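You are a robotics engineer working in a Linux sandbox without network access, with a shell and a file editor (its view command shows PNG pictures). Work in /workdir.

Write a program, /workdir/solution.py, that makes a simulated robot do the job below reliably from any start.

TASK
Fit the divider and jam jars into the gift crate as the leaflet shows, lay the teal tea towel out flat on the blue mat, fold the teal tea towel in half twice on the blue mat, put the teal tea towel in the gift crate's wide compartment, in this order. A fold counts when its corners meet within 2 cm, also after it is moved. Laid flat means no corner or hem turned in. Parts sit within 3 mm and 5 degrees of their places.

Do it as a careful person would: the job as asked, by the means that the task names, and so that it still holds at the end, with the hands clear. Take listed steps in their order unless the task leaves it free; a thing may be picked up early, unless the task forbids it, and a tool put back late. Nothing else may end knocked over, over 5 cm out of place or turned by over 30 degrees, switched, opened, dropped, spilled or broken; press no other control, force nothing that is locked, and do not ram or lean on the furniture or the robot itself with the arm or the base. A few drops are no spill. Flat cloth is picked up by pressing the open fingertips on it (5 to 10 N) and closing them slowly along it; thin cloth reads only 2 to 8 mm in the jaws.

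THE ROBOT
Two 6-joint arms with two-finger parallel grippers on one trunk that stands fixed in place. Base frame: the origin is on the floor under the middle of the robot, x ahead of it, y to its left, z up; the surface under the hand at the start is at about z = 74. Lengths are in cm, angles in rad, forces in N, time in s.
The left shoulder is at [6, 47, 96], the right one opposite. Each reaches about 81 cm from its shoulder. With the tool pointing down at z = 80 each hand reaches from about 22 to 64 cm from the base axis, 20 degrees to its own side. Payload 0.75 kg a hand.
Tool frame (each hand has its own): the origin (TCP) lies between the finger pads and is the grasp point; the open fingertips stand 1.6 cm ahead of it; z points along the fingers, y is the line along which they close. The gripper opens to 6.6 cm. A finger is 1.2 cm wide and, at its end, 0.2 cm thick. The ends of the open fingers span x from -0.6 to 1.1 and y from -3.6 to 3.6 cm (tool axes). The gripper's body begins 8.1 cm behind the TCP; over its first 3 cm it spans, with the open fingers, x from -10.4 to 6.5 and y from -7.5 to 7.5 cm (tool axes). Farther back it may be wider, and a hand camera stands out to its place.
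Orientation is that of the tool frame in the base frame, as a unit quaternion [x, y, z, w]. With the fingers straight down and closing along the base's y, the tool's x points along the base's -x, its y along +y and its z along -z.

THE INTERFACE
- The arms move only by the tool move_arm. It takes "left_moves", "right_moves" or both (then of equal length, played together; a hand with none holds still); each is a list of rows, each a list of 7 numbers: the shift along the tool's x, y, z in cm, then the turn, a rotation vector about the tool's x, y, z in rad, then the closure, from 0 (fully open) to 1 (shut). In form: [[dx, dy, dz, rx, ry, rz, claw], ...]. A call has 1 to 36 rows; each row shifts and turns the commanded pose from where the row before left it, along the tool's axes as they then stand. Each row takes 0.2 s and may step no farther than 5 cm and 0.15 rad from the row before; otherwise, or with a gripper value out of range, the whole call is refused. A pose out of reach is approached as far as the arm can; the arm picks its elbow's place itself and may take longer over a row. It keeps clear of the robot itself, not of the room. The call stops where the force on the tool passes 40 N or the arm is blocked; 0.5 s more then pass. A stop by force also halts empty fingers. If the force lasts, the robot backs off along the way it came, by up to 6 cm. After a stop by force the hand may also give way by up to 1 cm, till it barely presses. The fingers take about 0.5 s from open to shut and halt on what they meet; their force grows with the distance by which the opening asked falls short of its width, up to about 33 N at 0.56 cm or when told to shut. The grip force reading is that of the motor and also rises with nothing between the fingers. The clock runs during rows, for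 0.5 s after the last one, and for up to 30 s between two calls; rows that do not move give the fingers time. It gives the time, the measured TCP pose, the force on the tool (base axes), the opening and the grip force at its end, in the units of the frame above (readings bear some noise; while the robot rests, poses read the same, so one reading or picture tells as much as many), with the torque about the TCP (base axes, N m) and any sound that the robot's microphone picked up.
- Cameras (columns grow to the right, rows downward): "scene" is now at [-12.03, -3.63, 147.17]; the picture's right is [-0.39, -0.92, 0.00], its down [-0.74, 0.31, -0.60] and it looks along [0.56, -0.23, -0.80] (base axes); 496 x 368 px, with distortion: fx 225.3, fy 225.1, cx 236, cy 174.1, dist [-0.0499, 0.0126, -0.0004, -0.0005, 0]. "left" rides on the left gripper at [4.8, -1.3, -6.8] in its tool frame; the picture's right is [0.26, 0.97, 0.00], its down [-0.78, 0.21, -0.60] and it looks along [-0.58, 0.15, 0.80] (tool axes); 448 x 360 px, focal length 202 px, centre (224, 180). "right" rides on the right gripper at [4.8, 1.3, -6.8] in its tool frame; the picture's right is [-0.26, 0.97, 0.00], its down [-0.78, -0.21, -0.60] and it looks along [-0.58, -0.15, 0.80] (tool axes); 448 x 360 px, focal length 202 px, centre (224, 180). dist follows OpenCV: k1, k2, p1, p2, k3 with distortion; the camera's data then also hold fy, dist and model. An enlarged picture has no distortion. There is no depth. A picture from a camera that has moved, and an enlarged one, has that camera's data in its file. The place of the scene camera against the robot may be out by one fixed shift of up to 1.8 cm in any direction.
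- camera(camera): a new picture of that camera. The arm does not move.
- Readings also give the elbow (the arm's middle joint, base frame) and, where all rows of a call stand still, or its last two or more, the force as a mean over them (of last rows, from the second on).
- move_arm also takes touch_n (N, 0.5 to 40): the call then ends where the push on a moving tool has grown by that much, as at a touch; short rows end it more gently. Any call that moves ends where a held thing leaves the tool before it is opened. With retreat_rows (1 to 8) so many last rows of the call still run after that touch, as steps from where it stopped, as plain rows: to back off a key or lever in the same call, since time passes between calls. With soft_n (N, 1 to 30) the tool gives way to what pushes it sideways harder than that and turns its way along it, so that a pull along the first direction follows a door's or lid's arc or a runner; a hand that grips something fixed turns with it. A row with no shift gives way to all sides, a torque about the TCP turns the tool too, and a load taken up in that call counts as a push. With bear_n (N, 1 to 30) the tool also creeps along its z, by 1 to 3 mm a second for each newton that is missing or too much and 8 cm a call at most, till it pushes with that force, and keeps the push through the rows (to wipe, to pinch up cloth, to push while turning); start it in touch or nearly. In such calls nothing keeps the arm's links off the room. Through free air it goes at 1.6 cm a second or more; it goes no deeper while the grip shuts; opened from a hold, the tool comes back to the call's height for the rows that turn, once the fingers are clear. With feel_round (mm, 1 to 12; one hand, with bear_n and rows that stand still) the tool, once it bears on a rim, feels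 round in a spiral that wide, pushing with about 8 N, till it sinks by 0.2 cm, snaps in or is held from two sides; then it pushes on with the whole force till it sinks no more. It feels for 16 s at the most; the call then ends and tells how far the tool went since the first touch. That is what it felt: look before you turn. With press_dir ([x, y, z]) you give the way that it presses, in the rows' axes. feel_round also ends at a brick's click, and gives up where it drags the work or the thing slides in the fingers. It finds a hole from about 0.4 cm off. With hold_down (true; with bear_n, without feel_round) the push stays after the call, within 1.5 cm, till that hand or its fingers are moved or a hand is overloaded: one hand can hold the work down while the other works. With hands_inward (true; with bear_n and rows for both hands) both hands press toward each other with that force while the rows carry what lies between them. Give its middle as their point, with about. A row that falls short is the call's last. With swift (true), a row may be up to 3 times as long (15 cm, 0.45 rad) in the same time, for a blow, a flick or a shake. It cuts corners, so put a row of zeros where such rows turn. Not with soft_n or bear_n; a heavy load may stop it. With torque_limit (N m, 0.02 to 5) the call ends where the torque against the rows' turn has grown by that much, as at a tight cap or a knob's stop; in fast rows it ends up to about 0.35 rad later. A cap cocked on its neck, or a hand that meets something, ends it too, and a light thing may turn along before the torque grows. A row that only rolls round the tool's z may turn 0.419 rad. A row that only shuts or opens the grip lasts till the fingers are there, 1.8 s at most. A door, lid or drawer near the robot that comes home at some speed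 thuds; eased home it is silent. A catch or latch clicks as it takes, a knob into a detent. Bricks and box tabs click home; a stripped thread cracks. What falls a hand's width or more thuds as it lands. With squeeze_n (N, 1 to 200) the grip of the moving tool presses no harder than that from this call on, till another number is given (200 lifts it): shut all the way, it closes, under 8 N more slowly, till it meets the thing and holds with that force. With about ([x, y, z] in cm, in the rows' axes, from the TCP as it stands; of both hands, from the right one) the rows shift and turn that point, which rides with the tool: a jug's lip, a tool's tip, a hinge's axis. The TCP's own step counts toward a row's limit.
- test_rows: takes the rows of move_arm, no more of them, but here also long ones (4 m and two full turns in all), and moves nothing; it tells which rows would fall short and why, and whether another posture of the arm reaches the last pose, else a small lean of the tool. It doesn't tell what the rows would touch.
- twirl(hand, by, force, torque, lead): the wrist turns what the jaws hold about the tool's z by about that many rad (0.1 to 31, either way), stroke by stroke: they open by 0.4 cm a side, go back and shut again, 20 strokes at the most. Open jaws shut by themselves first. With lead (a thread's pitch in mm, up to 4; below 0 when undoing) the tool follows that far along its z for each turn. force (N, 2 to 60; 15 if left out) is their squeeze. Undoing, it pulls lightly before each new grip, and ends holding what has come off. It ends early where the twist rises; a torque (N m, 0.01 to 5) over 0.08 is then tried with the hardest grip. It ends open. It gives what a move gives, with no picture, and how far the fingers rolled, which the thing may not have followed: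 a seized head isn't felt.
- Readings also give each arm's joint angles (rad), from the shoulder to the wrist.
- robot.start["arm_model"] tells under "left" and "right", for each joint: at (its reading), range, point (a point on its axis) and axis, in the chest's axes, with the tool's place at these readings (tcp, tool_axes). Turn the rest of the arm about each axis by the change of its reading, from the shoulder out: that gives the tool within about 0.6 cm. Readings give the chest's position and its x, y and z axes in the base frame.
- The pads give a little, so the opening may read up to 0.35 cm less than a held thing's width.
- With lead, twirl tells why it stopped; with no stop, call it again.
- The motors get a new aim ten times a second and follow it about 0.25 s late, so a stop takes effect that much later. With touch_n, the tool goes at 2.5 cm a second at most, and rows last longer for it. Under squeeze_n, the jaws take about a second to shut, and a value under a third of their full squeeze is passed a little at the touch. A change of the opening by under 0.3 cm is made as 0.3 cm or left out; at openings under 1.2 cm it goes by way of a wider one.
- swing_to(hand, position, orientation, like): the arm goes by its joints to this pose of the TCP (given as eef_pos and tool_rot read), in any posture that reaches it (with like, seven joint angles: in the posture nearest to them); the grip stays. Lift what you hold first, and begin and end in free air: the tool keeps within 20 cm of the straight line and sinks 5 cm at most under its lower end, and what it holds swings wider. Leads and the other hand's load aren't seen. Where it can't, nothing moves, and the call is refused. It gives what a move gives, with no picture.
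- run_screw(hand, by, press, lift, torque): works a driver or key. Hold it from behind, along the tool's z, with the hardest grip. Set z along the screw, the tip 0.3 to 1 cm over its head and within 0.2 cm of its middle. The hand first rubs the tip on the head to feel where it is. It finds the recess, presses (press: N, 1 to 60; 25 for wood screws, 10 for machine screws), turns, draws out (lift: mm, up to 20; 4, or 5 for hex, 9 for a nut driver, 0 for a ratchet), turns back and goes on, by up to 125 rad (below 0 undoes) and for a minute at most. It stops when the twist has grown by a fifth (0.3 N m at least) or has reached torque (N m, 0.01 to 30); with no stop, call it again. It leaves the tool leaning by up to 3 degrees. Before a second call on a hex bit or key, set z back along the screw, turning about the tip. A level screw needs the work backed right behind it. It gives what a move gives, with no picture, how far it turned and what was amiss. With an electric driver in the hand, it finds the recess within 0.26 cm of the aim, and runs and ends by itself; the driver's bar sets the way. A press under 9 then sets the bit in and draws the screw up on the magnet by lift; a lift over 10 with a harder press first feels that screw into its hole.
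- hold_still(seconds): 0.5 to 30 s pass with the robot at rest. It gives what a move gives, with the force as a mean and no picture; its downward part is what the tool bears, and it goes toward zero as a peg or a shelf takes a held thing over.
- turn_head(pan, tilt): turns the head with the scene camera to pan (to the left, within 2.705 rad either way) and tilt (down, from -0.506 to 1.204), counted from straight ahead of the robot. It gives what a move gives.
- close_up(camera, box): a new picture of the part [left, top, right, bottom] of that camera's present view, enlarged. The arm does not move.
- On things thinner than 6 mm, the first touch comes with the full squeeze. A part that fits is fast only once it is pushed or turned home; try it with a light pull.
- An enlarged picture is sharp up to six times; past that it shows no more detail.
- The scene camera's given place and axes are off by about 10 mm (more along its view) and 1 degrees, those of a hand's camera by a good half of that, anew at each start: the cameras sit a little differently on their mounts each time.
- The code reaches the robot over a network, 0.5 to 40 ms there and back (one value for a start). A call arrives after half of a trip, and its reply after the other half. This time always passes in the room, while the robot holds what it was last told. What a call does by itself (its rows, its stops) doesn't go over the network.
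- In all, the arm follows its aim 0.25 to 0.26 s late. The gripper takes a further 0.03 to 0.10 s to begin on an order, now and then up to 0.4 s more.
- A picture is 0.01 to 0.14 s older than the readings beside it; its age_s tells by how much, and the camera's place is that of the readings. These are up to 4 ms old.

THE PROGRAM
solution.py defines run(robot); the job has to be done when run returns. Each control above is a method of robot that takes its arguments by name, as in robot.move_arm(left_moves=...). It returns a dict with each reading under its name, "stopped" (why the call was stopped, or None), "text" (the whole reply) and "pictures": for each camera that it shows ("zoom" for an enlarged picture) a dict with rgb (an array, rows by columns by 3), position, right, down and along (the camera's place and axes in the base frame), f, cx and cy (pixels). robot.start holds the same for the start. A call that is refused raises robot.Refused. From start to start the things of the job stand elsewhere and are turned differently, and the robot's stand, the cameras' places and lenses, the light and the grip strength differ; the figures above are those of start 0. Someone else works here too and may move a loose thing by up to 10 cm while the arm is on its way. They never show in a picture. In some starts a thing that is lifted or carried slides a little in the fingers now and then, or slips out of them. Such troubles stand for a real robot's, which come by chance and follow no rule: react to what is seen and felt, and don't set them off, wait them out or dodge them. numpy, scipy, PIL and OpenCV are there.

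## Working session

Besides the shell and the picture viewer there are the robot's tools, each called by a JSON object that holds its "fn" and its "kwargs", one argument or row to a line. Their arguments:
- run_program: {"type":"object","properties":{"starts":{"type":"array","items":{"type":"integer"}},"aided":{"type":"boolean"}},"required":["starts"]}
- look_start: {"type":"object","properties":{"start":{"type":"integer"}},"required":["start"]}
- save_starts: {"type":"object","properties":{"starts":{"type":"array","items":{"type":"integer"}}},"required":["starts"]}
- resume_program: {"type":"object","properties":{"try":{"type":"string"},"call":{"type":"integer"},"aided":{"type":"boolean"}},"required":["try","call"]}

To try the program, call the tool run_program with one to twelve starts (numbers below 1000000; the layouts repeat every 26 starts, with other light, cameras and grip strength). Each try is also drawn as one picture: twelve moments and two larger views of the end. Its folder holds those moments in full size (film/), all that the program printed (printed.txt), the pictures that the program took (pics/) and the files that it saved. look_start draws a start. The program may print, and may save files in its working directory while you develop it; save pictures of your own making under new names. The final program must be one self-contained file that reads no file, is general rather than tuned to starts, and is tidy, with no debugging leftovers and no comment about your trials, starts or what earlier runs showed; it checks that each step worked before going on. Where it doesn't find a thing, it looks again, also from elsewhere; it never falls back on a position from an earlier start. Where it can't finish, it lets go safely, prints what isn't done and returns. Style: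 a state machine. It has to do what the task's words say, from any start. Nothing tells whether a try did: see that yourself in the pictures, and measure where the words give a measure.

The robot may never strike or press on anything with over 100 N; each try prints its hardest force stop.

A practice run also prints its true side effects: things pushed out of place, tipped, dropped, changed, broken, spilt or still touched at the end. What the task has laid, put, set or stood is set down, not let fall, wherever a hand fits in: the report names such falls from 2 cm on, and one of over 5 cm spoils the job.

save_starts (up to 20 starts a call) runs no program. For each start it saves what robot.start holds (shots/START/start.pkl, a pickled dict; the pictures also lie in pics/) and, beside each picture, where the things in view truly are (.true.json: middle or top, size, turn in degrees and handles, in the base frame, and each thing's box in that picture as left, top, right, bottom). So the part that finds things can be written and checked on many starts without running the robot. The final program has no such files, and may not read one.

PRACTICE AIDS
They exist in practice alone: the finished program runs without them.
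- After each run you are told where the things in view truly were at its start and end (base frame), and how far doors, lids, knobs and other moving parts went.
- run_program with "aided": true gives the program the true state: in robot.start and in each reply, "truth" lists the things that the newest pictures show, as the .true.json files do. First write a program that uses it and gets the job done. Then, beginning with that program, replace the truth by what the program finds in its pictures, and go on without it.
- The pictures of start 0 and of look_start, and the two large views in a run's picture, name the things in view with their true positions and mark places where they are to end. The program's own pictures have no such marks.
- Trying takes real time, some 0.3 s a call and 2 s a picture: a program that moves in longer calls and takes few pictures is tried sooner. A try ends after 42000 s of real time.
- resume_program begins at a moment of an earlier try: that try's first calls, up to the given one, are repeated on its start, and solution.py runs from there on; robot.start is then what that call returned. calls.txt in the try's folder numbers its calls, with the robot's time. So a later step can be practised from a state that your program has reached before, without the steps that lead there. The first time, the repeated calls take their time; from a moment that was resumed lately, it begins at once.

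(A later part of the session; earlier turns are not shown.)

```bash
cd /workdir && wc -l src/*.py && cat src/10_core.py
```

```text
  322 src/10_core.py
  160 src/20_vision.py
   92 src/30_rig.py
  243 src/40_crate_vision.py
  240 src/50_packer.py
  135 src/60_towel_vision.py
  405 src/70_folder.py
   86 src/90_main.py
 1683 total
import itertools
import re

import cv2
import numpy as np
from scipy import ndimage
from scipy.optimize import least_squares, linear_sum_assignment
from scipy.spatial.transform import Rotation

TABLE_Z = 74.0
UP = np.array([0.0, 0.0, 1.0])


class Retry(Exception):
    """A step did not work; the state machine decides what to try next."""


# ---------------------------------------------------------------- geometry

def unit(v):
    v = np.asarray(v, float)
    return v / (np.linalg.norm(v, axis=-1, keepdims=True) + 1e-12)


def dist(a, b):
    return float(np.linalg.norm(np.subtract(a, b)))


def wrap(angle):
    return (angle + np.pi) % (2 * np.pi) - np.pi


def heading(v):
    return float(np.arctan2(v[1], v[0]))


def along(angle):
    return np.array([np.cos(angle), np.sin(angle)])


def across(v):
    return np.array([-v[1], v[0]])


def at(xy, z):
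    xy = np.asarray(xy, float)[..., :2]
    return np.concatenate([xy, np.broadcast_to(z, xy.shape[:-1])[..., None]], axis=-1)


def turn(rotvec):
    return Rotation.from_rotvec(rotvec).as_matrix()


def rotvec_of(matrix):
    return Rotation.from_matrix(matrix).as_rotvec()


def rot_y(angle):
    c, s = np.cos(angle), np.sin(angle)
    return np.array([[c, 0, s], [0, 1, 0], [-s, 0, c]])


def rot_z(angle):
    c, s = np.cos(angle), np.sin(angle)
    return np.array([[c, -s, 0], [s, c, 0], [0, 0, 1]])


def pointing_down(yaw, lean=(0.0, 0.0)):
    """Tool axes with the hand camera facing `yaw`; the fingertips lean toward the vector `lean` by its length."""
    return turn([lean[1], -lean[0], 0.0]) @ rot_z(yaw) @ np.diag([-1.0, 1.0, -1.0])


class Pose:
    """A rigid frame: origin p and axes R (columns)."""

    def __init__(self, p=(0.0, 0.0, 0.0), R=np.eye(3)):
        self.p, self.R = np.array(p, float), np.array(R, float)

    def __matmul__(self, other):
        return Pose(self.p + self.R @ other.p, self.R @ other.R)

    def __call__(self, points):
        return np.asarray(points, float) @ self.R.T + self.p

    def inv(self):
        return Pose(-self.R.T @ self.p, self.R.T)

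    def shifted(self, by):
        return Pose(self.p + by, self.R)

    def raised(self, height):
        return self.shifted(height * UP)

    def nudged(self, x):
        """This frame turned by x[:3] and shifted by x[3:], both in its own axes."""
        return self @ Pose(x[3:], turn(x[:3]))

    def offset_from(self, other):
        d = other.inv() @ self
        return np.r_[rotvec_of(d.R), d.p]

    @property
    def yaw(self):
        return heading(self.R[:, 0])


# ---------------------------------------------------------------- arms

UPPER_ARM = np.array([5.955, 0.0, 30.0])
FOREARM, HAND_LENGTH = 30.0, 19.97
FINGERTIP = 1.5
FULL_OPENING = 6.6
JOINT_LOW = np.array([-2.9, -1.7, 0.50, -2.0, 0.15, -3.0])
JOINT_HIGH = np.array([2.9, 1.18, 3.0, 2.0, 2.14, 3.0])
JOINT_FRICTION = np.array([0.0025, 0.019, 0.007, 0.0025, 0.004, 0.0035])
JOINT_SAG = np.array([0.0, -0.025, -0.005, 0.0, 0.0, 0.0])
MAX_LEAN = 0.7
MAX_ROWS = 36


class Arm:
    """Kinematics and state of one arm. Its joints trail the command by sag and friction, which it learns and leads."""

    def __init__(self, side, start):
        self.side = side
        model = start["arm_model"][side]
        self.shoulder = np.add(start["chest position"], model["point"][1])
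        mirror = np.sign(model["axis"][0][2])
        self.signs = np.array([mirror, 1, 1, mirror, 1, mirror])
        self.claw = 0.0
        self.offsets, self.base, self.mount = np.zeros(6), np.zeros(3), None
        self.read(start)
        self.goal = self.command = self.reading
        self.way, self.lag = np.zeros(6), np.c_[JOINT_SAG, JOINT_FRICTION]
        self.doubt = np.array([np.diag([0.01, 0.3 * f]) ** 2 for f in JOINT_FRICTION])

    def forward(self, q):
        upper = rot_z(q[0]) @ rot_y(q[1])
        fore = upper @ rot_y(q[2])
        R = fore @ rot_z(q[3]) @ rot_y(q[4]) @ rot_z(q[5])
        return Pose(self.shoulder + self.base + upper @ UPPER_ARM + FOREARM * fore[:, 2] + HAND_LENGTH * R[:, 2], R)

    def inverse(self, pose):
        w = pose.p - HAND_LENGTH * pose.R[:, 2] - self.shoulder - self.base
        upper, crank = np.linalg.norm(UPPER_ARM), np.arctan2(UPPER_ARM[0], UPPER_ARM[2])
        bend = np.arccos(np.clip((w @ w - upper ** 2 - FOREARM ** 2) / (2 * upper * FOREARM), -1, 1))
        lift = np.arctan2(np.hypot(w[0], w[1]), w[2]) - np.arctan2(FOREARM * np.sin(bend),
                                                                   upper + FOREARM * np.cos(bend))
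        q = [heading(w), lift - crank, bend + crank]
        m = (rot_z(q[0]) @ rot_y(q[1] + q[2])).T @ pose.R
        return np.array(q + [np.arctan2(m[1, 2], m[0, 2]), np.arccos(np.clip(m[2, 2], -1, 1)),
                             np.arctan2(m[2, 1], -m[2, 0])])

    def margin(self, pose):
        """How far (rad) the nearest joint stays from its end at this pose; below zero it is out of reach."""
        q = self.inverse(pose) - self.offsets
        return float(np.minimum(q - JOINT_LOW, JOINT_HIGH - q).min())

    def true_pose(self, q, reading):
        """Where the tool is at these motor readings, once the joints' offsets are allowed for."""
        return self.forward(q + self.offsets).shifted(reading.p - self.forward(q).p + self.base)

    def read(self, reply):
        self.q = np.delete(reply[self.side + "_joint angles"], 2) * self.signs
        self.reading = Pose(reply[self.side + "_eef_pos"], self.forward(self.q).R)
        self.pose = self.true_pose(self.q, self.reading)
        self.width = reply[self.side + "_width"]
        self.force = np.array(reply[self.side + "_ft_force"])

    @property
    def tip(self):
        return self.pose([0.0, 0.0, FINGERTIP])

    @property
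    def yaw(self):
        return heading(-self.pose.R[:, 0])

    def reach(self, tip, yaw, lean=(0.0, 0.0), level=False, margin=0.03):
        """The pose with the fingertips at `tip`, leaning outward as far as the reach needs (None if it is too far).

        With `level` it leans only about the closing line, so that both fingertips stay at one height."""
        way = unit(np.subtract(tip, self.shoulder)[:2])
        if level:
            way = along(yaw) * np.sign(along(yaw) @ way)
        for more in np.arange(0.0, MAX_LEAN, 0.02):
            R = pointing_down(yaw, more * way + lean)
            pose = Pose(tip - FINGERTIP * R[:, 2], R)
            if self.margin(pose) > margin and self.inverse(pose)[2] > np.interp(more, [0, 0.35, 0.6], [1.1, 1.0, 0.6]):
                return pose
        return None

    def loads(self):
        """The factors on each joint's sag and friction at the goal; the shoulder's grow with the reach."""
        factors = np.c_[np.ones(6), self.way]
        extension = dist(self.goal([0, 0, -12])[:2], self.shoulder[:2]) / 50
        factors[1] *= [extension, 0.3 + 0.7 * extension]
        return factors

    def learn_lag(self):
        """After a move through free air: a Kalman update of each joint's sag and friction from what it fell short by."""
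        h = self.loads()
        ph = np.einsum("jab,jb->ja", self.doubt, h)
        gain = ph / (np.sum(ph * h, axis=1) + 0.002 ** 2)[:, None]
        self.lag = self.lag + gain * (self.inverse(self.goal) - self.inverse(self.pose))[:, None]
        self.doubt = self.doubt - gain[:, :, None] * ph[:, None]

    def line(self, a, b, count):
        """Poses on the straight line from a to b, turning the way the joints would."""
        qa, qb = self.inverse(a), self.inverse(b)
        return [Pose(a.p + t * (b.p - a.p), self.forward(qa + t * (qb - qa)).R)
                for t in np.arange(1, count + 1) / count]

    def steps(self, a, b, step):
        spin = np.abs(self.inverse(b) - self.inverse(a))
        angle = max(np.linalg.norm(rotvec_of(a.R.T @ b.R)), spin[5] - spin[0])
        return max(1, int(np.ceil(max(dist(a.p, b.p) / step, angle / min(0.11, 0.06 * step)))))

    def commands(self, poses):
        """The commands under which the tool passes through these poses."""
        commands, q = [], self.inverse(self.pose)
        self.doubt = self.doubt + np.diag([0.0015 + 0.0002 * dist(self.pose.p, poses[-1].p), 0.0]) ** 2
        for self.goal in poses:
            need = self.inverse(self.goal) - q
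            self.way = np.where(np.abs(need) > 0.001, np.sign(need), self.way)
            q = q + need
            commands.append(self.forward(q - self.offsets + np.sum(self.lag * self.loads(), axis=1)).shifted(-self.base))
        return commands

    def rows(self, commands, claws):
        """Gives (row, command after it) for each row that it takes to pass through these commands."""
        rows, here = [], self.command
        for there, claw in zip(commands, claws):
            x = there.offset_from(here)
            parts = int(max(np.linalg.norm(x[:3]) / 0.149, np.linalg.norm(x[3:]) / 4.95)) + 1
            for k in range(parts):
                row = [*turn(-x[:3] * k / parts) @ x[3:] / parts, *x[:3] / parts, claw]
                rows.append(([float(v) for v in row], here.nudged(x * (k + 1) / parts)))
            here = there
        return rows


def claw_for(opening):
    return float(np.clip(1 - opening / FULL_OPENING, 0, 1))


class Body:
    """The robot's two arms and head."""

    def __init__(self, robot):
        self.robot = robot
        self.left, self.right = Arm("left", robot.start), Arm("right", robot.start)
        self.arms = (self.left, self.right)
        self.reply = robot.start

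    def note(self, reply):
        self.reply = reply
        for arm in self.arms:
            arm.read(reply)
        return reply

    def send(self, rows, **options):
        """Plays {arm: rows}; gives the reason if that was stopped."""
        count = max(len(r) for r in rows.values())
        rows = {arm: r + [([0.0] * 6 + r[-1][0][6:], r[-1][1])] * (count - len(r)) for arm, r in rows.items()}
        done = 0
        while done < count:
            part = {arm: r[done:done + MAX_ROWS] for arm, r in rows.items()}
            stopped = self.note(self.robot.move_arm(**{arm.side + "_moves": [row for row, _ in r]
                                                       for arm, r in part.items()}, **options))["stopped"]
            row = re.search(r"row (\d+)", stopped or "")
            played = int(row.group(1)) if row else min(MAX_ROWS, count - done)
            for arm, r in part.items():
                before = r[played - 2][1] if played > 1 else arm.command
                arm.claw, arm.command = r[played - 1][0][6], r[played - 1][1]
                if stopped:
                    way = unit(arm.command.p - before.p)
                    arm.command = arm.command.shifted(way * (way @ (arm.reading.p - arm.command.p)))
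            if stopped:
                dbg('STOP', stopped[:110], [arm.width for arm in rows])  # DBG
            if stopped and "left the tool" not in stopped:
                return stopped
            done += played
        return None

    def move(self, routes, step=3.5, opening=None, free=True, **options):
        """Takes each arm of {arm: [poses]} through its poses on straight lines, all in step."""
        paths = {arm: [] for arm in routes}
        last = {arm: arm.pose for arm in routes}
        for goals in zip(*routes.values()):
            count = max(arm.steps(last[arm], goal, step) for arm, goal in zip(routes, goals))
            for arm, goal in zip(routes, goals):
                paths[arm] += arm.line(last[arm], goal, count)
                last[arm] = goal
        stopped = self.send({arm: arm.rows(arm.commands(path),
                                           itertools.repeat(arm.claw if opening is None else claw_for(opening)))
                             for arm, path in paths.items()}, **options)
        if free and not stopped:
            for arm in routes:
                arm.learn_lag()
        return stopped

    def go(self, arm, *poses, **options):
        return self.move({arm: poses}, **options)

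    def grip(self, arms, opening, count=1, wait=0, **options):
        """Brings the fingers to this opening over `count` rows."""
        claws = {arm: [*np.linspace(arm.claw, claw_for(opening), count + 1)[1:], *[claw_for(opening)] * wait]
                 for arm in arms}
        return self.send({arm: arm.rows([arm.command] * len(c), c) for arm, c in claws.items()}, **options)

    def press(self, arm, force, shifts, openings):
        """Bears down with this force while the tool passes through the shifts and the fingers through the openings."""
        start = arm.command
        rows = arm.rows([start.shifted(shift) for shift in shifts], [claw_for(w) for w in openings])
        return self.send({arm: rows}, bear_n=force, press_dir=(start.R.T @ -UP).tolist())

    def jump(self, arm, goal):
        """Commands a nearby pose outright, so that the command is known again after a press or a stop."""
        arm.command = arm.commands([goal])[0]
        self.note(self.robot.swing_to(hand=arm.side, position=arm.command.p.tolist(),
                                      orientation=Rotation.from_matrix(arm.command.R).as_quat().tolist()))
        arm.learn_lag()
```

```bash
cd /workdir && cat src/70_folder.py
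```

```text
# ---------------------------------------------------------------- handling the towel

HAND_BODY = np.array([[x, side * y, z] for side in (-1, -0.5, 0, 0.5, 1) for x, y, z in (
    (-10.4, 4, -8.1), (-7, 4, -8.1), (-3, 7.5, -8.1), (3, 7.5, -8.1), (6.5, 2.5, -8.1), (5.5, 2.5, -6.0))])
EMPTY = 0.07
LEAFLET_FRONT = 65.0
LIP = 3.0
EASY_REACH = 54.5
LANDING = ((-1.5, 4.5), (0.5, 2.6), (0.4, 1.6), (0, 0.5))
STROKE_ROLL = 0.02


def lean_of(pose):
    return float(np.arccos(np.clip(-pose.R[2, 2], -1, 1)))


def lowest_edge(pose):
    """Where along the tool's x the fingertips bear on the mat."""
    return float(np.interp(pose.R[2, 0], [-0.06, 0.06], [1.1, -0.6]))


def routes_of(stops):
    """Turns a series of {arm: pose} into {arm: poses}."""
    stops = list(stops)
    return {arm: [stop[arm] for stop in stops] for arm in stops[0]}


def first_that_works(plan, options):
    for option in options[:-1]:
        try:
            return plan(option)
        except Retry:
            pass
    return plan(options[-1])


class CornerGrip:
    """A way to pinch a corner. The outer fingertip starts at `start` from its tip and sweeps along `inward`, which
    is a mix of the corner's two edges."""

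    def __init__(self, arm, corner, mix, side):
        self.arm, self.tip, self.inward = arm, corner.p, unit(mix @ corner.sides)
        self.start, self.bite = (1.7 - 0.7 * np.array(mix)) @ corner.sides, 4.0 if all(mix) else 4.5
        self.yaw = heading(self.inward) + side * np.pi / 2

    def spot(self, tip, spin):
        return tip + rot_z(spin)[:2, :2] @ (self.start + self.bite * self.inward)


class Folder(Packer):
    """Spreads and folds the towel. Heights are those of the fingertips over the mat."""

    def __init__(self, robot):
        super().__init__(robot)
        self.cloth = self.fetched = None

    # -- looking

    def survey_towel(self):
        self.park()
        centre, half = np.array([47.0, -5.0]), np.array([30.0, 60.0])
        for _ in range(2):
            self.cloth = Cloth(self.survey(centre, half), self.mat, centre, half)
            low, high = self.cloth.outline.min(axis=0), self.cloth.outline.max(axis=0)
            centre, half = (low + high) / 2, (high - low) / 2 + 6
        return self.cloth

    # -- poses

    def is_clear(self, pose):
        """Whether the gripper's body stays off the trunk, the crate with its jars, and the leaflet behind the mat."""
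        body = pose(HAND_BODY)
        x, y, height = (self.crate.inv()(body)).T
        crate_top = np.select([np.abs(x - POCKETS[0, 0]) < LID_RADIUS + 1, np.abs(x - SLOT_X) < 2],
                              [LID_TOP, DIVIDER_TOP], CRATE_RIM)
        return not np.any((body[:, 0] < TRUNK_FRONT + 1) & (body[:, 2] < TRUNK_TOP + 0.8)
                          | (body[:, 0] > LEAFLET_FRONT + 0.4 * height) & (body[:, 1] < 21)
                          | (np.abs(x) < CRATE_HALF[0] + 1) & (np.abs(y) < CRATE_HALF[1] + 1) & (height < crate_top + 0.8))

    def tool(self, arm, xy, height, yaw, lean=(0.0, 0.0), level=False):
        pose = arm.reach(at(xy, CLOTH_Z + height), yaw, np.array(lean), level, 0.08 if height < 1 else 0.03)
        if pose is None or not self.is_clear(pose):
            raise Retry("the towel is out of reach")
        return pose.raised(-lowest_edge(pose) * pose.R[2, 0])

    def held_corner(self, grip, tip, height, spin):
        """The tool's pose with the pinched corner's tip over `tip`, turned by `spin` from how it lay."""
        return self.tool(grip.arm, grip.spot(tip, spin), height, grip.yaw + spin, level=height < 3)

    def corner_grip(self, arm, corner, stops, mixes):
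        """The first kind of grip that can pinch the corner and take it through the stops (tip, height, spin)."""
        stops, options = [(corner.p, 0, 0), *stops], []
        for (rank, mix), side in itertools.product(enumerate(mixes), (-1, 1)):
            grip = CornerGrip(arm, corner, mix, side)
            try:
                first = self.held_corner(grip, *stops[0])
                grip.start = grip.start - 0.6 * lowest_edge(first) * first.R[:2, 0]
                poses = [self.held_corner(grip, *stop) for stop in stops]
            except Retry:
                continue
            rolls = np.array([arm.inverse(pose)[5] for pose in poses])
            if lean_of(poses[0]) < 0.53 and np.all(np.abs(np.diff(rolls + [spin for *_, spin in stops])) < np.pi):
                grip.cost = 0.4 * rank + lean_of(poses[0]) + 0.5 * lean_of(poses[-1]) + 0.01 * np.abs(rolls).max()
                options.append(grip)
        return min(options, key=lambda grip: grip.cost, default=None)

    # -- gripping

    def stroke(self, stops, openings, force, then=None):
        """Presses the fingertips on the cloth and takes them through the stops ({arm: pose}) and their openings."""
        first, rows, wait = stops[0], {}, 7
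        self.move({arm: [pose.raised(9), pose.raised(3)] for arm, pose in first.items()}, opening=openings[0])
        self.move({arm: [pose.raised(0.9)] for arm, pose in first.items()}, step=1.0)
        for arm, poses in routes_of([first] * wait + stops).items():
            lead = first[arm].R.T @ arm.command.R
            rows[arm] = arm.rows([Pose(arm.command.p + pose.p - first[arm].p, pose.R @ lead) for pose in poses],
                                 map(claw_for, [openings[0]] * wait + list(openings)))
        self.send(rows, bear_n=force, press_dir=np.mean([arm.command.R.T @ -UP for arm in rows], axis=0).tolist())
        for arm, pose in stops[-1].items():
            dbg('pinch', arm.side, arm.width, arm.pose.p - pose.p, 'lean %.2f' % lean_of(first[arm]))  # DBG
            self.jump(arm, then[arm] if then else pose.raised(1.5))
            dbg_hand(self, arm)  # DBG

    def close_on(self, poses_at, opening, force):
        """Shuts the fingers slowly along the cloth; poses_at gives {arm: pose} for an opening."""
        openings = opening * np.r_[np.linspace(1, 0, 15), 0, 0]
        self.stroke([poses_at(width) for width in openings], openings, force)

    def pinch(self, arm, spot, inward, yaw, opening, force, rise):
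        """The inner fingertip stays at `spot`, `rise` higher than the outer one, which sweeps the cloth toward it."""
        meeting = self.tool(arm, spot, 0, yaw, level=True)

        def poses_at(width):
            roll = np.arcsin(rise / max(width, 1.5, 5 * rise))
            R = turn(np.cross(at(inward, 0), UP) * roll) @ meeting.R
            return {arm: Pose(meeting(FINGERTIP * UP) + at(-inward, np.sin(roll)) * width / 2 - FINGERTIP * R[:, 2], R)}

        self.close_on(poses_at, opening, force)

    def pinch_corner(self, grip):
        for grip.bite in grip.bite + np.array([0, 1.5, 0.7]):
            self.pinch(grip.arm, grip.spot(grip.tip, 0), grip.inward, grip.yaw, grip.bite, 5, 0.05)
            if grip.arm.width > EMPTY:
                break
            self.go(grip.arm, grip.arm.pose.raised(3), step=1.5)
        self.check_cloth(grip.arm)

    def check_cloth(self, *arms):
        if not all(EMPTY < arm.width < 1.2 for arm in arms):
            raise Retry("the towel is not in the fingers")

    def draw(self, routes, step):
        """Moves the hands that hold the towel."""
        stopped = self.move(routes, step=step)
        self.check_cloth(*routes)
        if stopped:
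            raise Retry("the towel was held back")

    def settle(self):
        """Lets the hanging cloth stop swinging."""
        self.note(self.robot.hold_still(seconds=1.5))
        dbg_towel(self, 'hang')  # DBG

    def slip_off(self, arms, way, path=((2.5, 0.8), (4, 3), (4, 8))):
        """Opens the fingers with the lower one staying put, and draws that one out from under the cloth."""
        shares, rows = np.linspace(0, 1, 6)[1:], {}
        for arm in arms:
            lift = arm.command.R[:, 1] * np.sign(arm.command.R[:, 1] @ at(-way, 1))
            rows[arm] = arm.rows([arm.command.shifted(1.25 * lift * t) for t in shares], map(claw_for, 2.5 * shares))
        self.send(rows)
        self.move({arm: [arm.pose.shifted(at(out * way, up)) for out, up in path] for arm in arms}, step=1.0)

    def smooth_out(self, *grips):
        """Opens the fingers on the mat so that the outer ones stroke the pinched pleats flat and draw the hem taut."""
        shares = np.r_[np.zeros(6), np.linspace(0, 1, 13)[1:], 1]
        middle, rows = np.mean([grip.arm.tip for grip in grips], axis=0), {}
        for grip in grips:
            arm, opening = grip.arm, min(FULL_OPENING, grip.bite + 1.5)
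            outward = -along(heading(grip.inward) + arm.yaw - grip.yaw)
            stroke = at(outward * (opening / 2 + 0.5) + 0.02 * (arm.tip - middle)[:2], 0)
            tilted = Pose(arm.command.p, turn(np.cross(UP, at(outward, 0)) * STROKE_ROLL) @ arm.command.R)
            rows[arm] = arm.rows([tilted.shifted(stroke * t) for t in shares], map(claw_for, opening * shares))
        self.send(rows, bear_n=4)
        for arm in rows:
            self.jump(arm, arm.pose.raised(4))
            dbg_hand(self, arm)  # DBG

    # -- spreading

    def slide_corner(self, arm, corner, goal):
        """Wipes a corner over the mat under the fingertips, which leaves no crease in it."""
        spin = wrap(heading(corner.p - goal) - heading(corner.inward))
        stops = [(corner.p + t * (goal - corner.p), 0, spin * t) for t in np.linspace(0, 1, 27)]
        grip = self.corner_grip(arm, corner, stops, [(1, 1)])
        if grip is None:
            raise Retry("the towel is out of reach")
        grip.bite = 1.5
        self.stroke([{arm: self.held_corner(grip, *stop)} for stop in stops], [1.5] * len(stops), 4)
        self.go(arm, arm.pose.raised(4))

    def lay_plan(self, first, second, place, way):
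        """Grips and stops for lifting the towel by two corners and laying it down along x (`way` is 1) or back."""
        drop, start = TOWEL[1] - 5, np.clip(place[0] - way * TOWEL[1] / 2, 27, 57)
        end = place[0] + TOWEL[1] / 2 - 1.5 if way > 0 else min(place[0] - TOWEL[1] / 2 + 1.5, start - 29.5)
        chord, plan = heading(second.p - first.p), []
        for corner, side in ((first, -1), (second, 1)):
            spin = wrap(way * np.pi / 2 - chord) + wrap(chord + np.pi / 2 + side * np.pi / 4 - heading(corner.inward))
            y = place[1] + way * side * (TOWEL[0] / 2 + 0.2)
            lift = [(corner.p + t * ((start, y) - corner.p), height, t * spin)
                    for t, height in ((0.05, 8), (0.5, 22), (1, drop + 3))]
            lay = [((x, y), height, spin) for x, height in (
                (start, drop + 1.5), (start + way * 10, drop - 3), (end - way * 11, drop / 2),
                *((end + way * x, height) for x, height in LANDING))]
            grip = self.corner_grip(self.left if way * side > 0 else self.right, corner, lift + lay,
                                    [(0, 1)[::side], (1, 1)])
            if grip is None:
                return None
            plan.append((grip, lift, lay))
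        return plan

    def lay_out(self, plan):
        for grip, _, _ in plan:
            self.pinch_corner(grip)
        self.draw({grip.arm: [self.held_corner(grip, *stop) for stop in lift] for grip, lift, _ in plan}, 2.5)
        self.settle()
        self.draw({grip.arm: [self.held_corner(grip, *stop) for stop in lay] for grip, _, lay in plan}, 1.5)
        dbg_towel(self, 'laid'); [dbg_hand(self, grip.arm) for grip, _, _ in plan]  # DBG
        self.smooth_out(*(grip for grip, _, _ in plan))

    def free_place(self):
        """Where the towel's middle is to lie, its long side along y: on the mat and clear of the crate."""
        corners = QUADRANTS * CRATE_HALF
        rim = self.crate(at(np.linspace(corners, np.roll(corners, 1, axis=0), 30).reshape(-1, 2), 0))
        x = min(45.0, self.mat[0] + 3)
        edge = rim[np.abs(rim[:, 0] - x) < TOWEL[1] / 2 + 2, 1].max(initial=-np.inf)
        tightest = edge + 0.8 + TOWEL[0] / 2
        return np.array([x, max(np.clip(max(-2, tightest + 1.2), self.mat[1], self.mat[1] + 2.5), tightest)])

    def corner_pairs(self):
        """Pairs of corners that seem to share an edge, the likeliest first; the cloth lies to the left of that edge."""
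        corners, pairs = self.cloth.corners(), []
        for first, second in itertools.permutations(corners, 2):
            run = {c: (c.index - first.index) % len(self.cloth.outline) * Cloth.STEP for c in corners}
            skipped = max([c.score for c in corners if 0 < run[c] < run[second]], default=0)
            pairs.append((first.score + second.score + 0.1 * (first.hems[1] == second.hems[0]) - max(skipped - 0.4, 0)
                          - 0.03 * max(0, 30 - run[second], run[second] - 49) - 0.012 * max(0, 42 - run[second]), first, second))
        return sorted(pairs, key=lambda pair: -pair[0])

    def spread_further(self):
        """Lays the towel out by two corners, or first brings one of them within the right hand's reach."""
        pairs = self.corner_pairs()[:3]
        if self.fetched is not None:
            pairs.sort(key=lambda pair: dist(pair[1].p, self.fetched) > 3)
        self.fetched = None
        for _, first, second in pairs:
            way = 1 if along(heading(second.p - first.p) - 0.9)[0] > 0 else -1
            shoulder, x = self.right.shoulder[:2], np.clip(first.p[0] + 1, 31, 37)
            if way > 0 and first.p[0] < 50 and dist(first.p, shoulder) > EASY_REACH + 3:
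                self.fetched = np.array([x, shoulder[1] + np.sqrt(EASY_REACH ** 2 - (x - shoulder[0]) ** 2)])
                return self.slide_corner(self.left, first, self.fetched)
            plan = self.lay_plan(first, second, self.free_place(), way)
            if plan:
                return self.lay_out(plan)
        raise Retry("no two corners of the towel are within reach")

    # -- folding

    def lying(self):
        """The cloth's middle, the way along it to the right, and its size."""
        pose, size = self.cloth.rectangle()
        return pose.p[:2], along(pose.yaw) * -np.sign(np.sin(pose.yaw)), size

    def fold_lengthwise(self):
        """Lifts the towel by the middles of its short edges, so that it hangs doubled, and lays it down hems first."""
        left, right = self.cloth.quad(self.lying()[1]).mean(axis=1)
        middle, way = (left + right) / 2, unit(right - left)

        def plan(option):
            flip, y = option

            def hands(middle, height, way=(0.0, -1.0), trail=0.0, stretch=0.15):
                half = np.multiply(way, dist(left, right) / 2 - 1.6 + stretch)
                return {arm: self.tool(arm, middle + side * half, height, heading(way) + yaw, -trail * across(way), True)
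                        for arm, side, yaw in zip(self.arms, (-1, 1), (0, flip))}

            return hands(middle, 0, way, stretch=0), [hands(middle, 7, way), hands(middle, 17.5, way), hands((24, y), 17.5)], [
                hands((x, y), height, trail=trail) for x, height, trail in (
                    (24, 15.5, 0), (32.5, 12.5, 0.05), (38.75, 6.5, 0.3), (43, 2.5, 0.5), (45, 0.8, 0.5))]

        gather, lift, lay = first_that_works(plan, list(itertools.product((np.pi, 0), self.free_place()[1] + np.arange(6))))
        self.close_on(lambda _: gather, 5, 6)
        self.check_cloth(*self.arms)
        self.draw(routes_of(lift), 2.5)
        self.settle()
        self.draw(routes_of(lay), 1.5)
        dbg_towel(self, 'down')  # DBG
        self.slip_off(self.arms, along(0))

    def sight_cloth(self, centre, half):
        self.cloth = Cloth(self.survey(centre, half), self.mat, centre, half)

    def fold_crosswise(self):
        """Draws the strip to the left, so that the left hand can reach its other end, and rolls it back over itself."""
        arm, inset, height = self.left, 6.5, 5.0
        middle, way, size = self.lying()
        near, far = self.cloth.quad(way)[0]
        spot = far + unit(near - far) * (TOWEL[1] / 2 - inset) + LIP * way
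        self.pinch(arm, spot, way, heading(across(way)), LIP + 2, 3, 0.35)
        self.check_cloth(arm)
        start = np.array([spot[0], size[0] - LIP - 4])
        self.draw({arm: [self.tool(arm, start, 1.5, 0.0)]}, 2.5)
        self.sight_cloth(middle + start - spot, size[::-1] / 2 + 6)
        dbg_towel(self, 'dragged', False); dbg_cloth(self)  # DBG
        corner = self.cloth.quad(self.lying()[1])[1, 0]
        way = unit(corner + inset * across(way) - start)
        end = corner + inset * across(way) - 2.2 * way

        def roll_to(stops, step):
            self.draw({arm: [self.tool(arm, xy, z, heading(across(way)), -trail * way) for xy, z, trail in stops]}, step)

        roll_to([(start + 1.5 * way, 0.7 * height, 0.2), (start + 5 * way, height, 0.5), (start + 15 * way, height, 0.5),
                 (end - 10 * way, height, 0.4), (end - 2 * way, height, 0.3)], 1.5)
        for _ in range(4):
            self.sight_cloth(corner + inset * across(way), (14, 14))
            crept = self.cloth.reach_along(corner + np.outer(np.arange(1, 5, 0.5), across(way)), way) * way
            corner, end = corner + crept, end + crept
            dbg_towel(self, 'rolled', False); dbg_cloth(self); dbg('  crept', crept, corner)  # DBG
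            if (end - arm.tip[:2]) @ way < 1.3:
                break
            roll_to([(end - 0.8 * way, height, 0.3)], 1.0)
        roll_to([(end, 1.2, 0.3)], 1.0)
        dbg_towel(self, 'down'); dbg_hand(self, arm)  # DBG
        self.slip_off([arm], way)

    # -- stowing

    def stow_plan(self, yaw, offset):
        """Tool poses that lay the hanging towel along the wide compartment, and the way they lead. The towel's middle
        hangs `offset` cm toward the tool's yaw from the fingers."""
        arm, plans = self.right, []
        for side, facing in itertools.product((-1, 1), repeat=2):
            way = side * self.crate.R[:2, 1]
            try:
                poses = [self.tool(arm, self.crate([WIDE_X - facing * offset, side * y, 0]), CRATE_FLOOR + height,
                                   heading(facing * self.crate.R[:2, 0]), -trail * way) for y, height, trail in (
                    (-14, 30, 0), (-14, 23, 0), (-10.5, 19, 0), (-8, 17, 0), (-1, 9.5, 0.1), (6, 3, 0.2), (8, 1.2, 0.2))]
            except Retry:
                continue
            plans.append((abs(arm.inverse(poses[0])[5]) + 2 * (side == facing), poses, way))
        if not plans:
            raise Retry("the wide compartment is out of reach")
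        return min(plans, key=lambda plan: plan[0])[1:]

    def blade(self, arm, xy, height, inward, roll, width):
        """The pose, rolled back from `inward`, that has the lower fingertip at this place."""
        tip = at(xy, TABLE_Z + 0.1 + height) + at(inward * np.cos(roll), np.sin(roll)) * width / 2
        yaw = heading(across(inward) * np.sign(across(inward)[0]))
        for lean in np.arange(0, 0.5, 0.02):
            R = turn(np.cross(at(inward, 0), UP) * roll) @ pointing_down(yaw, lean * along(yaw))
            pose = Pose(tip - FINGERTIP * R[:, 2], R)
            if arm.margin(pose) > 0.04 and arm.inverse(pose)[2] > 0.9:
                return pose.raised(-lowest_edge(pose) * R[2, 0])
        raise Retry("the towel is out of reach")

    def take_hems(self, arm, far, inward, side, entry=1.5, depth=3.0, roll=0.8, bite=3.8, pin=8.5, h=0.3):
        def sweep(keys):
            keys = [*np.concatenate([np.linspace(a, b, 7)[1:] for a, b in zip(keys, keys[1:])]), keys[-1]]
            self.send({arm: arm.rows(arm.commands([pose(*key) for key in keys]), [claw_for(key[-1]) for key in keys])})
            tips = sorted((arm.pose([0, s * arm.width / 2, 1.6]) for s in (-1, 1)), key=lambda p: p[1])  # DBG
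            dbg('pinch', arm.width, *[np.r_[(p[:2] - far) @ across(inward), (p[:2] - far) @ inward, p[2] - 74] for p in tips[:1]], arm.force.round())  # DBG
            dbg_hand(self, arm); dbg_towel(self, 'held', False)  # DBG

        def pose(aside, depth, height, roll, width):
            return self.blade(arm, far + depth * inward + aside * across(inward), height, inward, roll, width)

        first = (entry, -1.5, 1.0, 0.25, 6.0)
        self.go(arm, pose(*first).raised(8), pose(*first).raised(2), opening=6.0)
        self.go(arm, pose(*first), step=1.0)
        under = (entry, depth, h, roll, 4.5)
        sweep([first, (entry, -1.5, -0.2, 0.25, 6), (entry, 0.8, -0.2, 0.25, 6), (entry, 3, 2, 0.3, 6), (entry, 3.2, 0.4, 0.3, 6), under])
        hold = self.blade(self.left, far + pin * inward + 2.5 * across(inward), 0.1, -inward, 0.8, 0)
        self.go(self.left, hold.shifted(at(8 * inward, 9)), hold.raised(2.5), opening=0)
        self.go(self.left, hold, step=0.5, free=False)
        sweep([under, ((entry + side) / 2, *under[1:]), (side, *under[1:]), (side, bite, *under[2:])])
        sweep([(side, bite, *under[2:]), (side, bite, h + 0.3, roll, 0)])
        self.go(self.left, hold.raised(2), hold.shifted(at(8 * inward, 9)), step=1.5)
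        self.park(self.left)

    def stow(self, inset=6.0, **options):
        arm = self.right
        middle, way, size = self.lying()
        edge, yaw = middle + way * size[0] / 2 - across(way) * (size[1] / 2 - inset), heading(across(way))
        (hang, *lay), onward = self.stow_plan(yaw, size[1] / 2 - inset)
        near, far = self.cloth.quad(way)[1]
        self.take_hems(arm, far, -way, dist(near, far) - inset, **options)
        spot = arm.tip[:2]
        dbg_towel(self, 'held'); snap(self, 'held', spot, way, yaw, size[1] / 2 - inset)  # DBG
        self.draw({arm: [*(self.tool(arm, spot - back * way, height, yaw) for back, height in ((0, 4), (3, 12), (10, 22), (10, 30))),
                         hang]}, 1.5)
        self.settle()
        self.draw({arm: lay}, 1.2)
        dbg_towel(self, 'down'); dbg_hand(self, arm)  # DBG
        self.slip_off([arm], onward)
```

```bash
cd /workdir && cat src/60_towel_vision.py src/90_main.py
```

```text
# ---------------------------------------------------------------- the towel as seen from above

TOWEL = np.array([45.0, 33.0])
CLOTH_Z = TABLE_Z + 0.1
CHECK, STRIPE = 5.85, 2.0
FIRST_STRIPE = {True: 5.6, False: 4.05}
QUADRANTS = np.array([[1, 1], [-1, 1], [-1, -1], [1, -1]])


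def is_teal(rgb):
    r, g, b = np.moveaxis(rgb, -1, 0)
    return (g - r > 0.3 * g) & (np.abs(g - b) < 0.45 * (g - r)) & (g > 40)


class Corner:
    """A point of the outline that looks like a corner of the towel. `sides` lead away from it, backward and forward
    along the outline; `hems` tells for each whether it is white, as two of the towel's four edges are."""

    def __init__(self, index, p, sides, score, hems):
        self.index, self.p, self.sides, self.score, self.hems = index, p, sides, score, hems
        self.inward = unit(sides.sum(axis=0))


class Cloth:
    """The towel's mask and outline (anticlockwise, a point every STEP cm) on the level plane at height z."""
    PITCH, STEP = 0.15, 0.25

    def __init__(self, view, mat, centre, half, z=CLOTH_Z):
        self.points = plan_points(centre, half, self.PITCH)
        pixels = view.project(at(self.points, z))
        self.seen = view.sees(pixels)
        self.top = top = view.sample(cv2.GaussianBlur(view.rgb, (0, 0), 0.7), pixels)
        teal = opened(is_teal(top) & self.seen, 2)
        if not teal.any():
            raise Retry("the towel is not in view")
        beyond = np.max(np.abs(view.onto(pixels) - mat) - MAT_HALF, axis=-1)
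        on_mat, on_table = (beyond < -0.3) & self.seen, (beyond > 0.3) & self.seen
        near = ndimage.distance_transform_edt(~teal) * self.PITCH < np.where(on_mat, 2.8, 1.7)
        near &= ~has_colour(top, *WOOD[:2], 0.35)
        bare = (on_table & ~near & is_pale(top)).astype(np.float32)
        table, weight = (cv2.blur(image, (80, 80)) for image in (top[..., 1] * bare, bare))
        mask = closed(teal | near & (top[..., 1] * weight > 1.14 * table), 1.5 / self.PITCH)
        if np.any(on_mat & ~near):
            blueness = (top[..., 2] - top[..., 1]) / (top[..., 2] + top[..., 1] + 1)
            limit = (np.median(blueness[on_mat & ~near]) + np.median(blueness[mask])) / 2
            mask = np.where(on_mat, near & (blueness < limit), mask & (blueness < limit))
        mask = closed(mask, 2) | closed(mask, 2.5 / self.PITCH) & on_table
        labels, count = ndimage.label(opened(ndimage.binary_fill_holes(mask), 2))
        self.mask = labels == np.argmax(np.bincount(labels[teal], minlength=count + 2)[1:]) + 1
        self.area = self.mask.sum() * self.PITCH ** 2
        if self.area < 10:
            raise Retry("the towel is not in view")
        self.tealness = (top[..., 1] - top[..., 0]) / (top[..., 1] + 1)
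        self.outline = self.trace()

    def trace(self):
        contour = max(cv2.findContours(self.mask.astype(np.uint8), cv2.RETR_EXTERNAL, cv2.CHAIN_APPROX_NONE)[0], key=len)
        line = ndimage.gaussian_filter1d(self.points[contour[:, 0, 1], contour[:, 0, 0]], 1.0, axis=0, mode="wrap")
        if cv2.contourArea(line.astype(np.float32), oriented=True) < 0:
            line = line[::-1]
        run = np.cumsum(np.linalg.norm(line - np.roll(line, 1, axis=0), axis=1))
        return np.array([np.interp(np.arange(0, run[-1], self.STEP), run, v, period=run[-1]) for v in line.T]).T

    def sample(self, image, xy):
        cells = np.moveaxis((np.asarray(xy) - self.points[0, 0]) / self.PITCH, -1, 0)
        return ndimage.map_coordinates(image.astype(np.float32), cells, order=1)

    def reach_along(self, starts, way):
        """How far the cloth's edge lies beyond these points."""
        steps = np.arange(-6, 10, 0.1)
        inside = self.sample(self.mask, starts[:, None] + steps[:, None] * way) > 0.5
        return float(np.median(np.where(inside, steps, steps[0]).max(axis=1)))

    def corners(self):
        """The outline's sharp points, those whose checks run as at a corner of the towel first."""
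        back, ahead = (unit(np.roll(self.outline, k * int(2.5 / self.STEP), axis=0) - self.outline) for k in (1, -1))
        bend = wrap(np.arctan2(*ahead.T[::-1]) - np.arctan2(*-back.T[::-1]))
        peaks = np.flatnonzero((bend > 0.7) & (bend == ndimage.maximum_filter1d(bend, int(4 / self.STEP), mode="wrap")))
        return sorted((self.corner_at(k) for k in peaks), key=lambda corner: -corner.score)

    def corner_at(self, index):
        p, n = self.outline[index], len(self.outline)
        sides = np.array([unit(self.outline[(index + k * int(3.5 / self.STEP)) % n]
                               - self.outline[(index + k * int(0.75 / self.STEP)) % n]) for k in (-1, 1)])
        grid = plan_points((3.4, 3.4), (3.2, 3.2), 0.2)
        best = (-1.0, None)
        for turns in itertools.product((-0.2, 0, 0.2), repeat=2):
            axes = np.array([along(heading(side) + a) for side, a in zip(sides, turns)])
            patch = self.sample(np.clip(self.tealness, 0.15, 0.5), p + grid @ axes)
            for hems, *scales in itertools.product(itertools.product((True, False), repeat=2), *[(0.85, 1.0)] * 2):
                stripes = [np.abs(wrap((grid[..., k] / scales[k] - FIRST_STRIPE[hems[k]]) * 2 * np.pi / CHECK))
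                           < np.pi * STRIPE / CHECK for k in (0, 1)]
                score = -np.corrcoef(patch.ravel(), (stripes[0] | stripes[1]).ravel())[0, 1]
                best = max(best, (score - 0.15 * np.abs(turns).sum() - 0.3 * (2 - sum(scales)), hems))
        return Corner(index, p, sides, *best)

    def rectangle(self, size=None):
        """The level pose (x along the longer side) and size of the rectangle that fits the outline best."""
        middle, sides, angle = cv2.minAreaRect(self.outline.astype(np.float32))
        yaw = np.radians(angle) + np.pi / 2 * (sides[1] > sides[0])

        def misfit(x):
            local = level_pose(x[:2], x[2]).inv()(at(self.outline, TABLE_Z))[:, :2]
            return np.max(np.abs(local) - (x[3:] if size is None else size) / 2, axis=1)

        x = least_squares(misfit, np.r_[middle, yaw, max(sides), min(sides)], loss="cauchy", f_scale=0.3).x
        return level_pose(x[:2], x[2]), x[3:]

    def quad(self, way):
        """The outermost points [near, far] at the start and at the end of the cloth, which runs along `way`."""
        return np.array([[self.outline[np.argmax(self.outline @ (end * way + side * across(way)))]
                          for side in (-1, 1)] for end in (-1, 1)])

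    def flaw(self, pose, size):
        """How far at the most the outline and this rectangle stray from each other."""
        local = pose.inv()(at(self.outline, TABLE_Z))[:, :2]
        corners = np.linalg.norm(local[:, None] - QUADRANTS * size / 2, axis=-1).min(axis=0)
        return max(np.abs(np.max(np.abs(local) - size / 2, axis=1)).max(), corners.max() - 0.3)

    def edges(self):
        """The lengths of its two ends and of its two sides, and how far it is from being a rectangle."""
        pose, size = self.rectangle()
        quad = self.quad(along(pose.yaw))
        return [dist(*end) for end in quad], [dist(*side) for side in quad.swapaxes(0, 1)], self.flaw(pose, size)

    def is_flat(self):
        ends, sides, flaw = self.edges()
        return min(ends) > TOWEL[1] - 0.8 and min(sides) > TOWEL[0] - 1.8 and flaw < 1.6

    def is_folded(self, times):
        """Corners that miss each other make the folded towel longer or wider by half of their gap."""
        ends, sides, flaw = self.edges()
        return abs(max(ends) - TOWEL[1] / 2) < 1.2 and abs(max(sides) - TOWEL[0] / times) < 1.4 and flaw < 1.6


# ---------------------------------------------------------------- the job

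class Job(Folder):
    """The state machine. Each state looks, acts and names the next state; after a Retry it is entered again."""

    def set_up(self):
        self.park(opening=FULL_OPENING)
        self.aim_head((-0.05, -0.15, 0.05)[self.visits["set_up"] - 1])
        for arm in self.arms:
            self.calibrate(arm)
            self.park(arm)
        self.recentre()
        return "leaflet"

    def leaflet(self):
        self.read_plan()
        return "place_divider"

    def place_divider(self):
        self.survey_crate()
        if self.divider is None:
            raise Retry("the divider is not in view")
        self.divider_fitted = abs(self.divider.p[0] - SLOT_X) < 0.4 and abs(self.divider.yaw) < 0.03
        if self.divider_fitted:
            return "place_jars"
        self.fit_divider()
        return "place_divider"

    def place_jars(self):
        self.survey_crate()
        loose = self.loose_jars()
        for colour in loose:
            if colour not in self.lids:
                raise Retry(f"the {colour} jar is not in view")
            self.fit_jar(colour)
        return "place_jars" if loose else "spread"

    def spread(self):
        if self.survey_towel().is_flat():
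            return "first_fold"
        self.spread_further()
        return "spread"

    def first_fold(self):
        self.fold_lengthwise()
        if not self.survey_towel().is_folded(1):
            return "spread"
        return "second_fold"

    def second_fold(self):
        self.fold_crosswise()
        self.survey_towel()
        return "put_away"

    def put_away(self):
        self.stow()
        self.park()
        dbg_crate(self)  # DBG
        return None

    def let_go_safely(self):
        if self.held:
            self.put_back()

    def work(self):
        self.visits, state = dict.fromkeys(LIMITS, 0), "set_up"
        state = getattr(self, 'first_state', state)  # DBG
        while state and self.visits[state] < LIMITS[state]:
            self.visits[state] += 1
            dbg_state(self, state)  # DBG
            try:
                state = getattr(self, state)()
            except Retry as trouble:
                print(f"{state}: {trouble}")
                dbg('RETRY', state, trouble)  # DBG
                self.let_go_safely()


LIMITS = {"set_up": 3, "leaflet": 3, "place_divider": 8, "place_jars": 12, "spread": 6, "first_fold": 2, "second_fold": 1,
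          "put_away": 1}


def run(robot):
    Job(robot).work()
```

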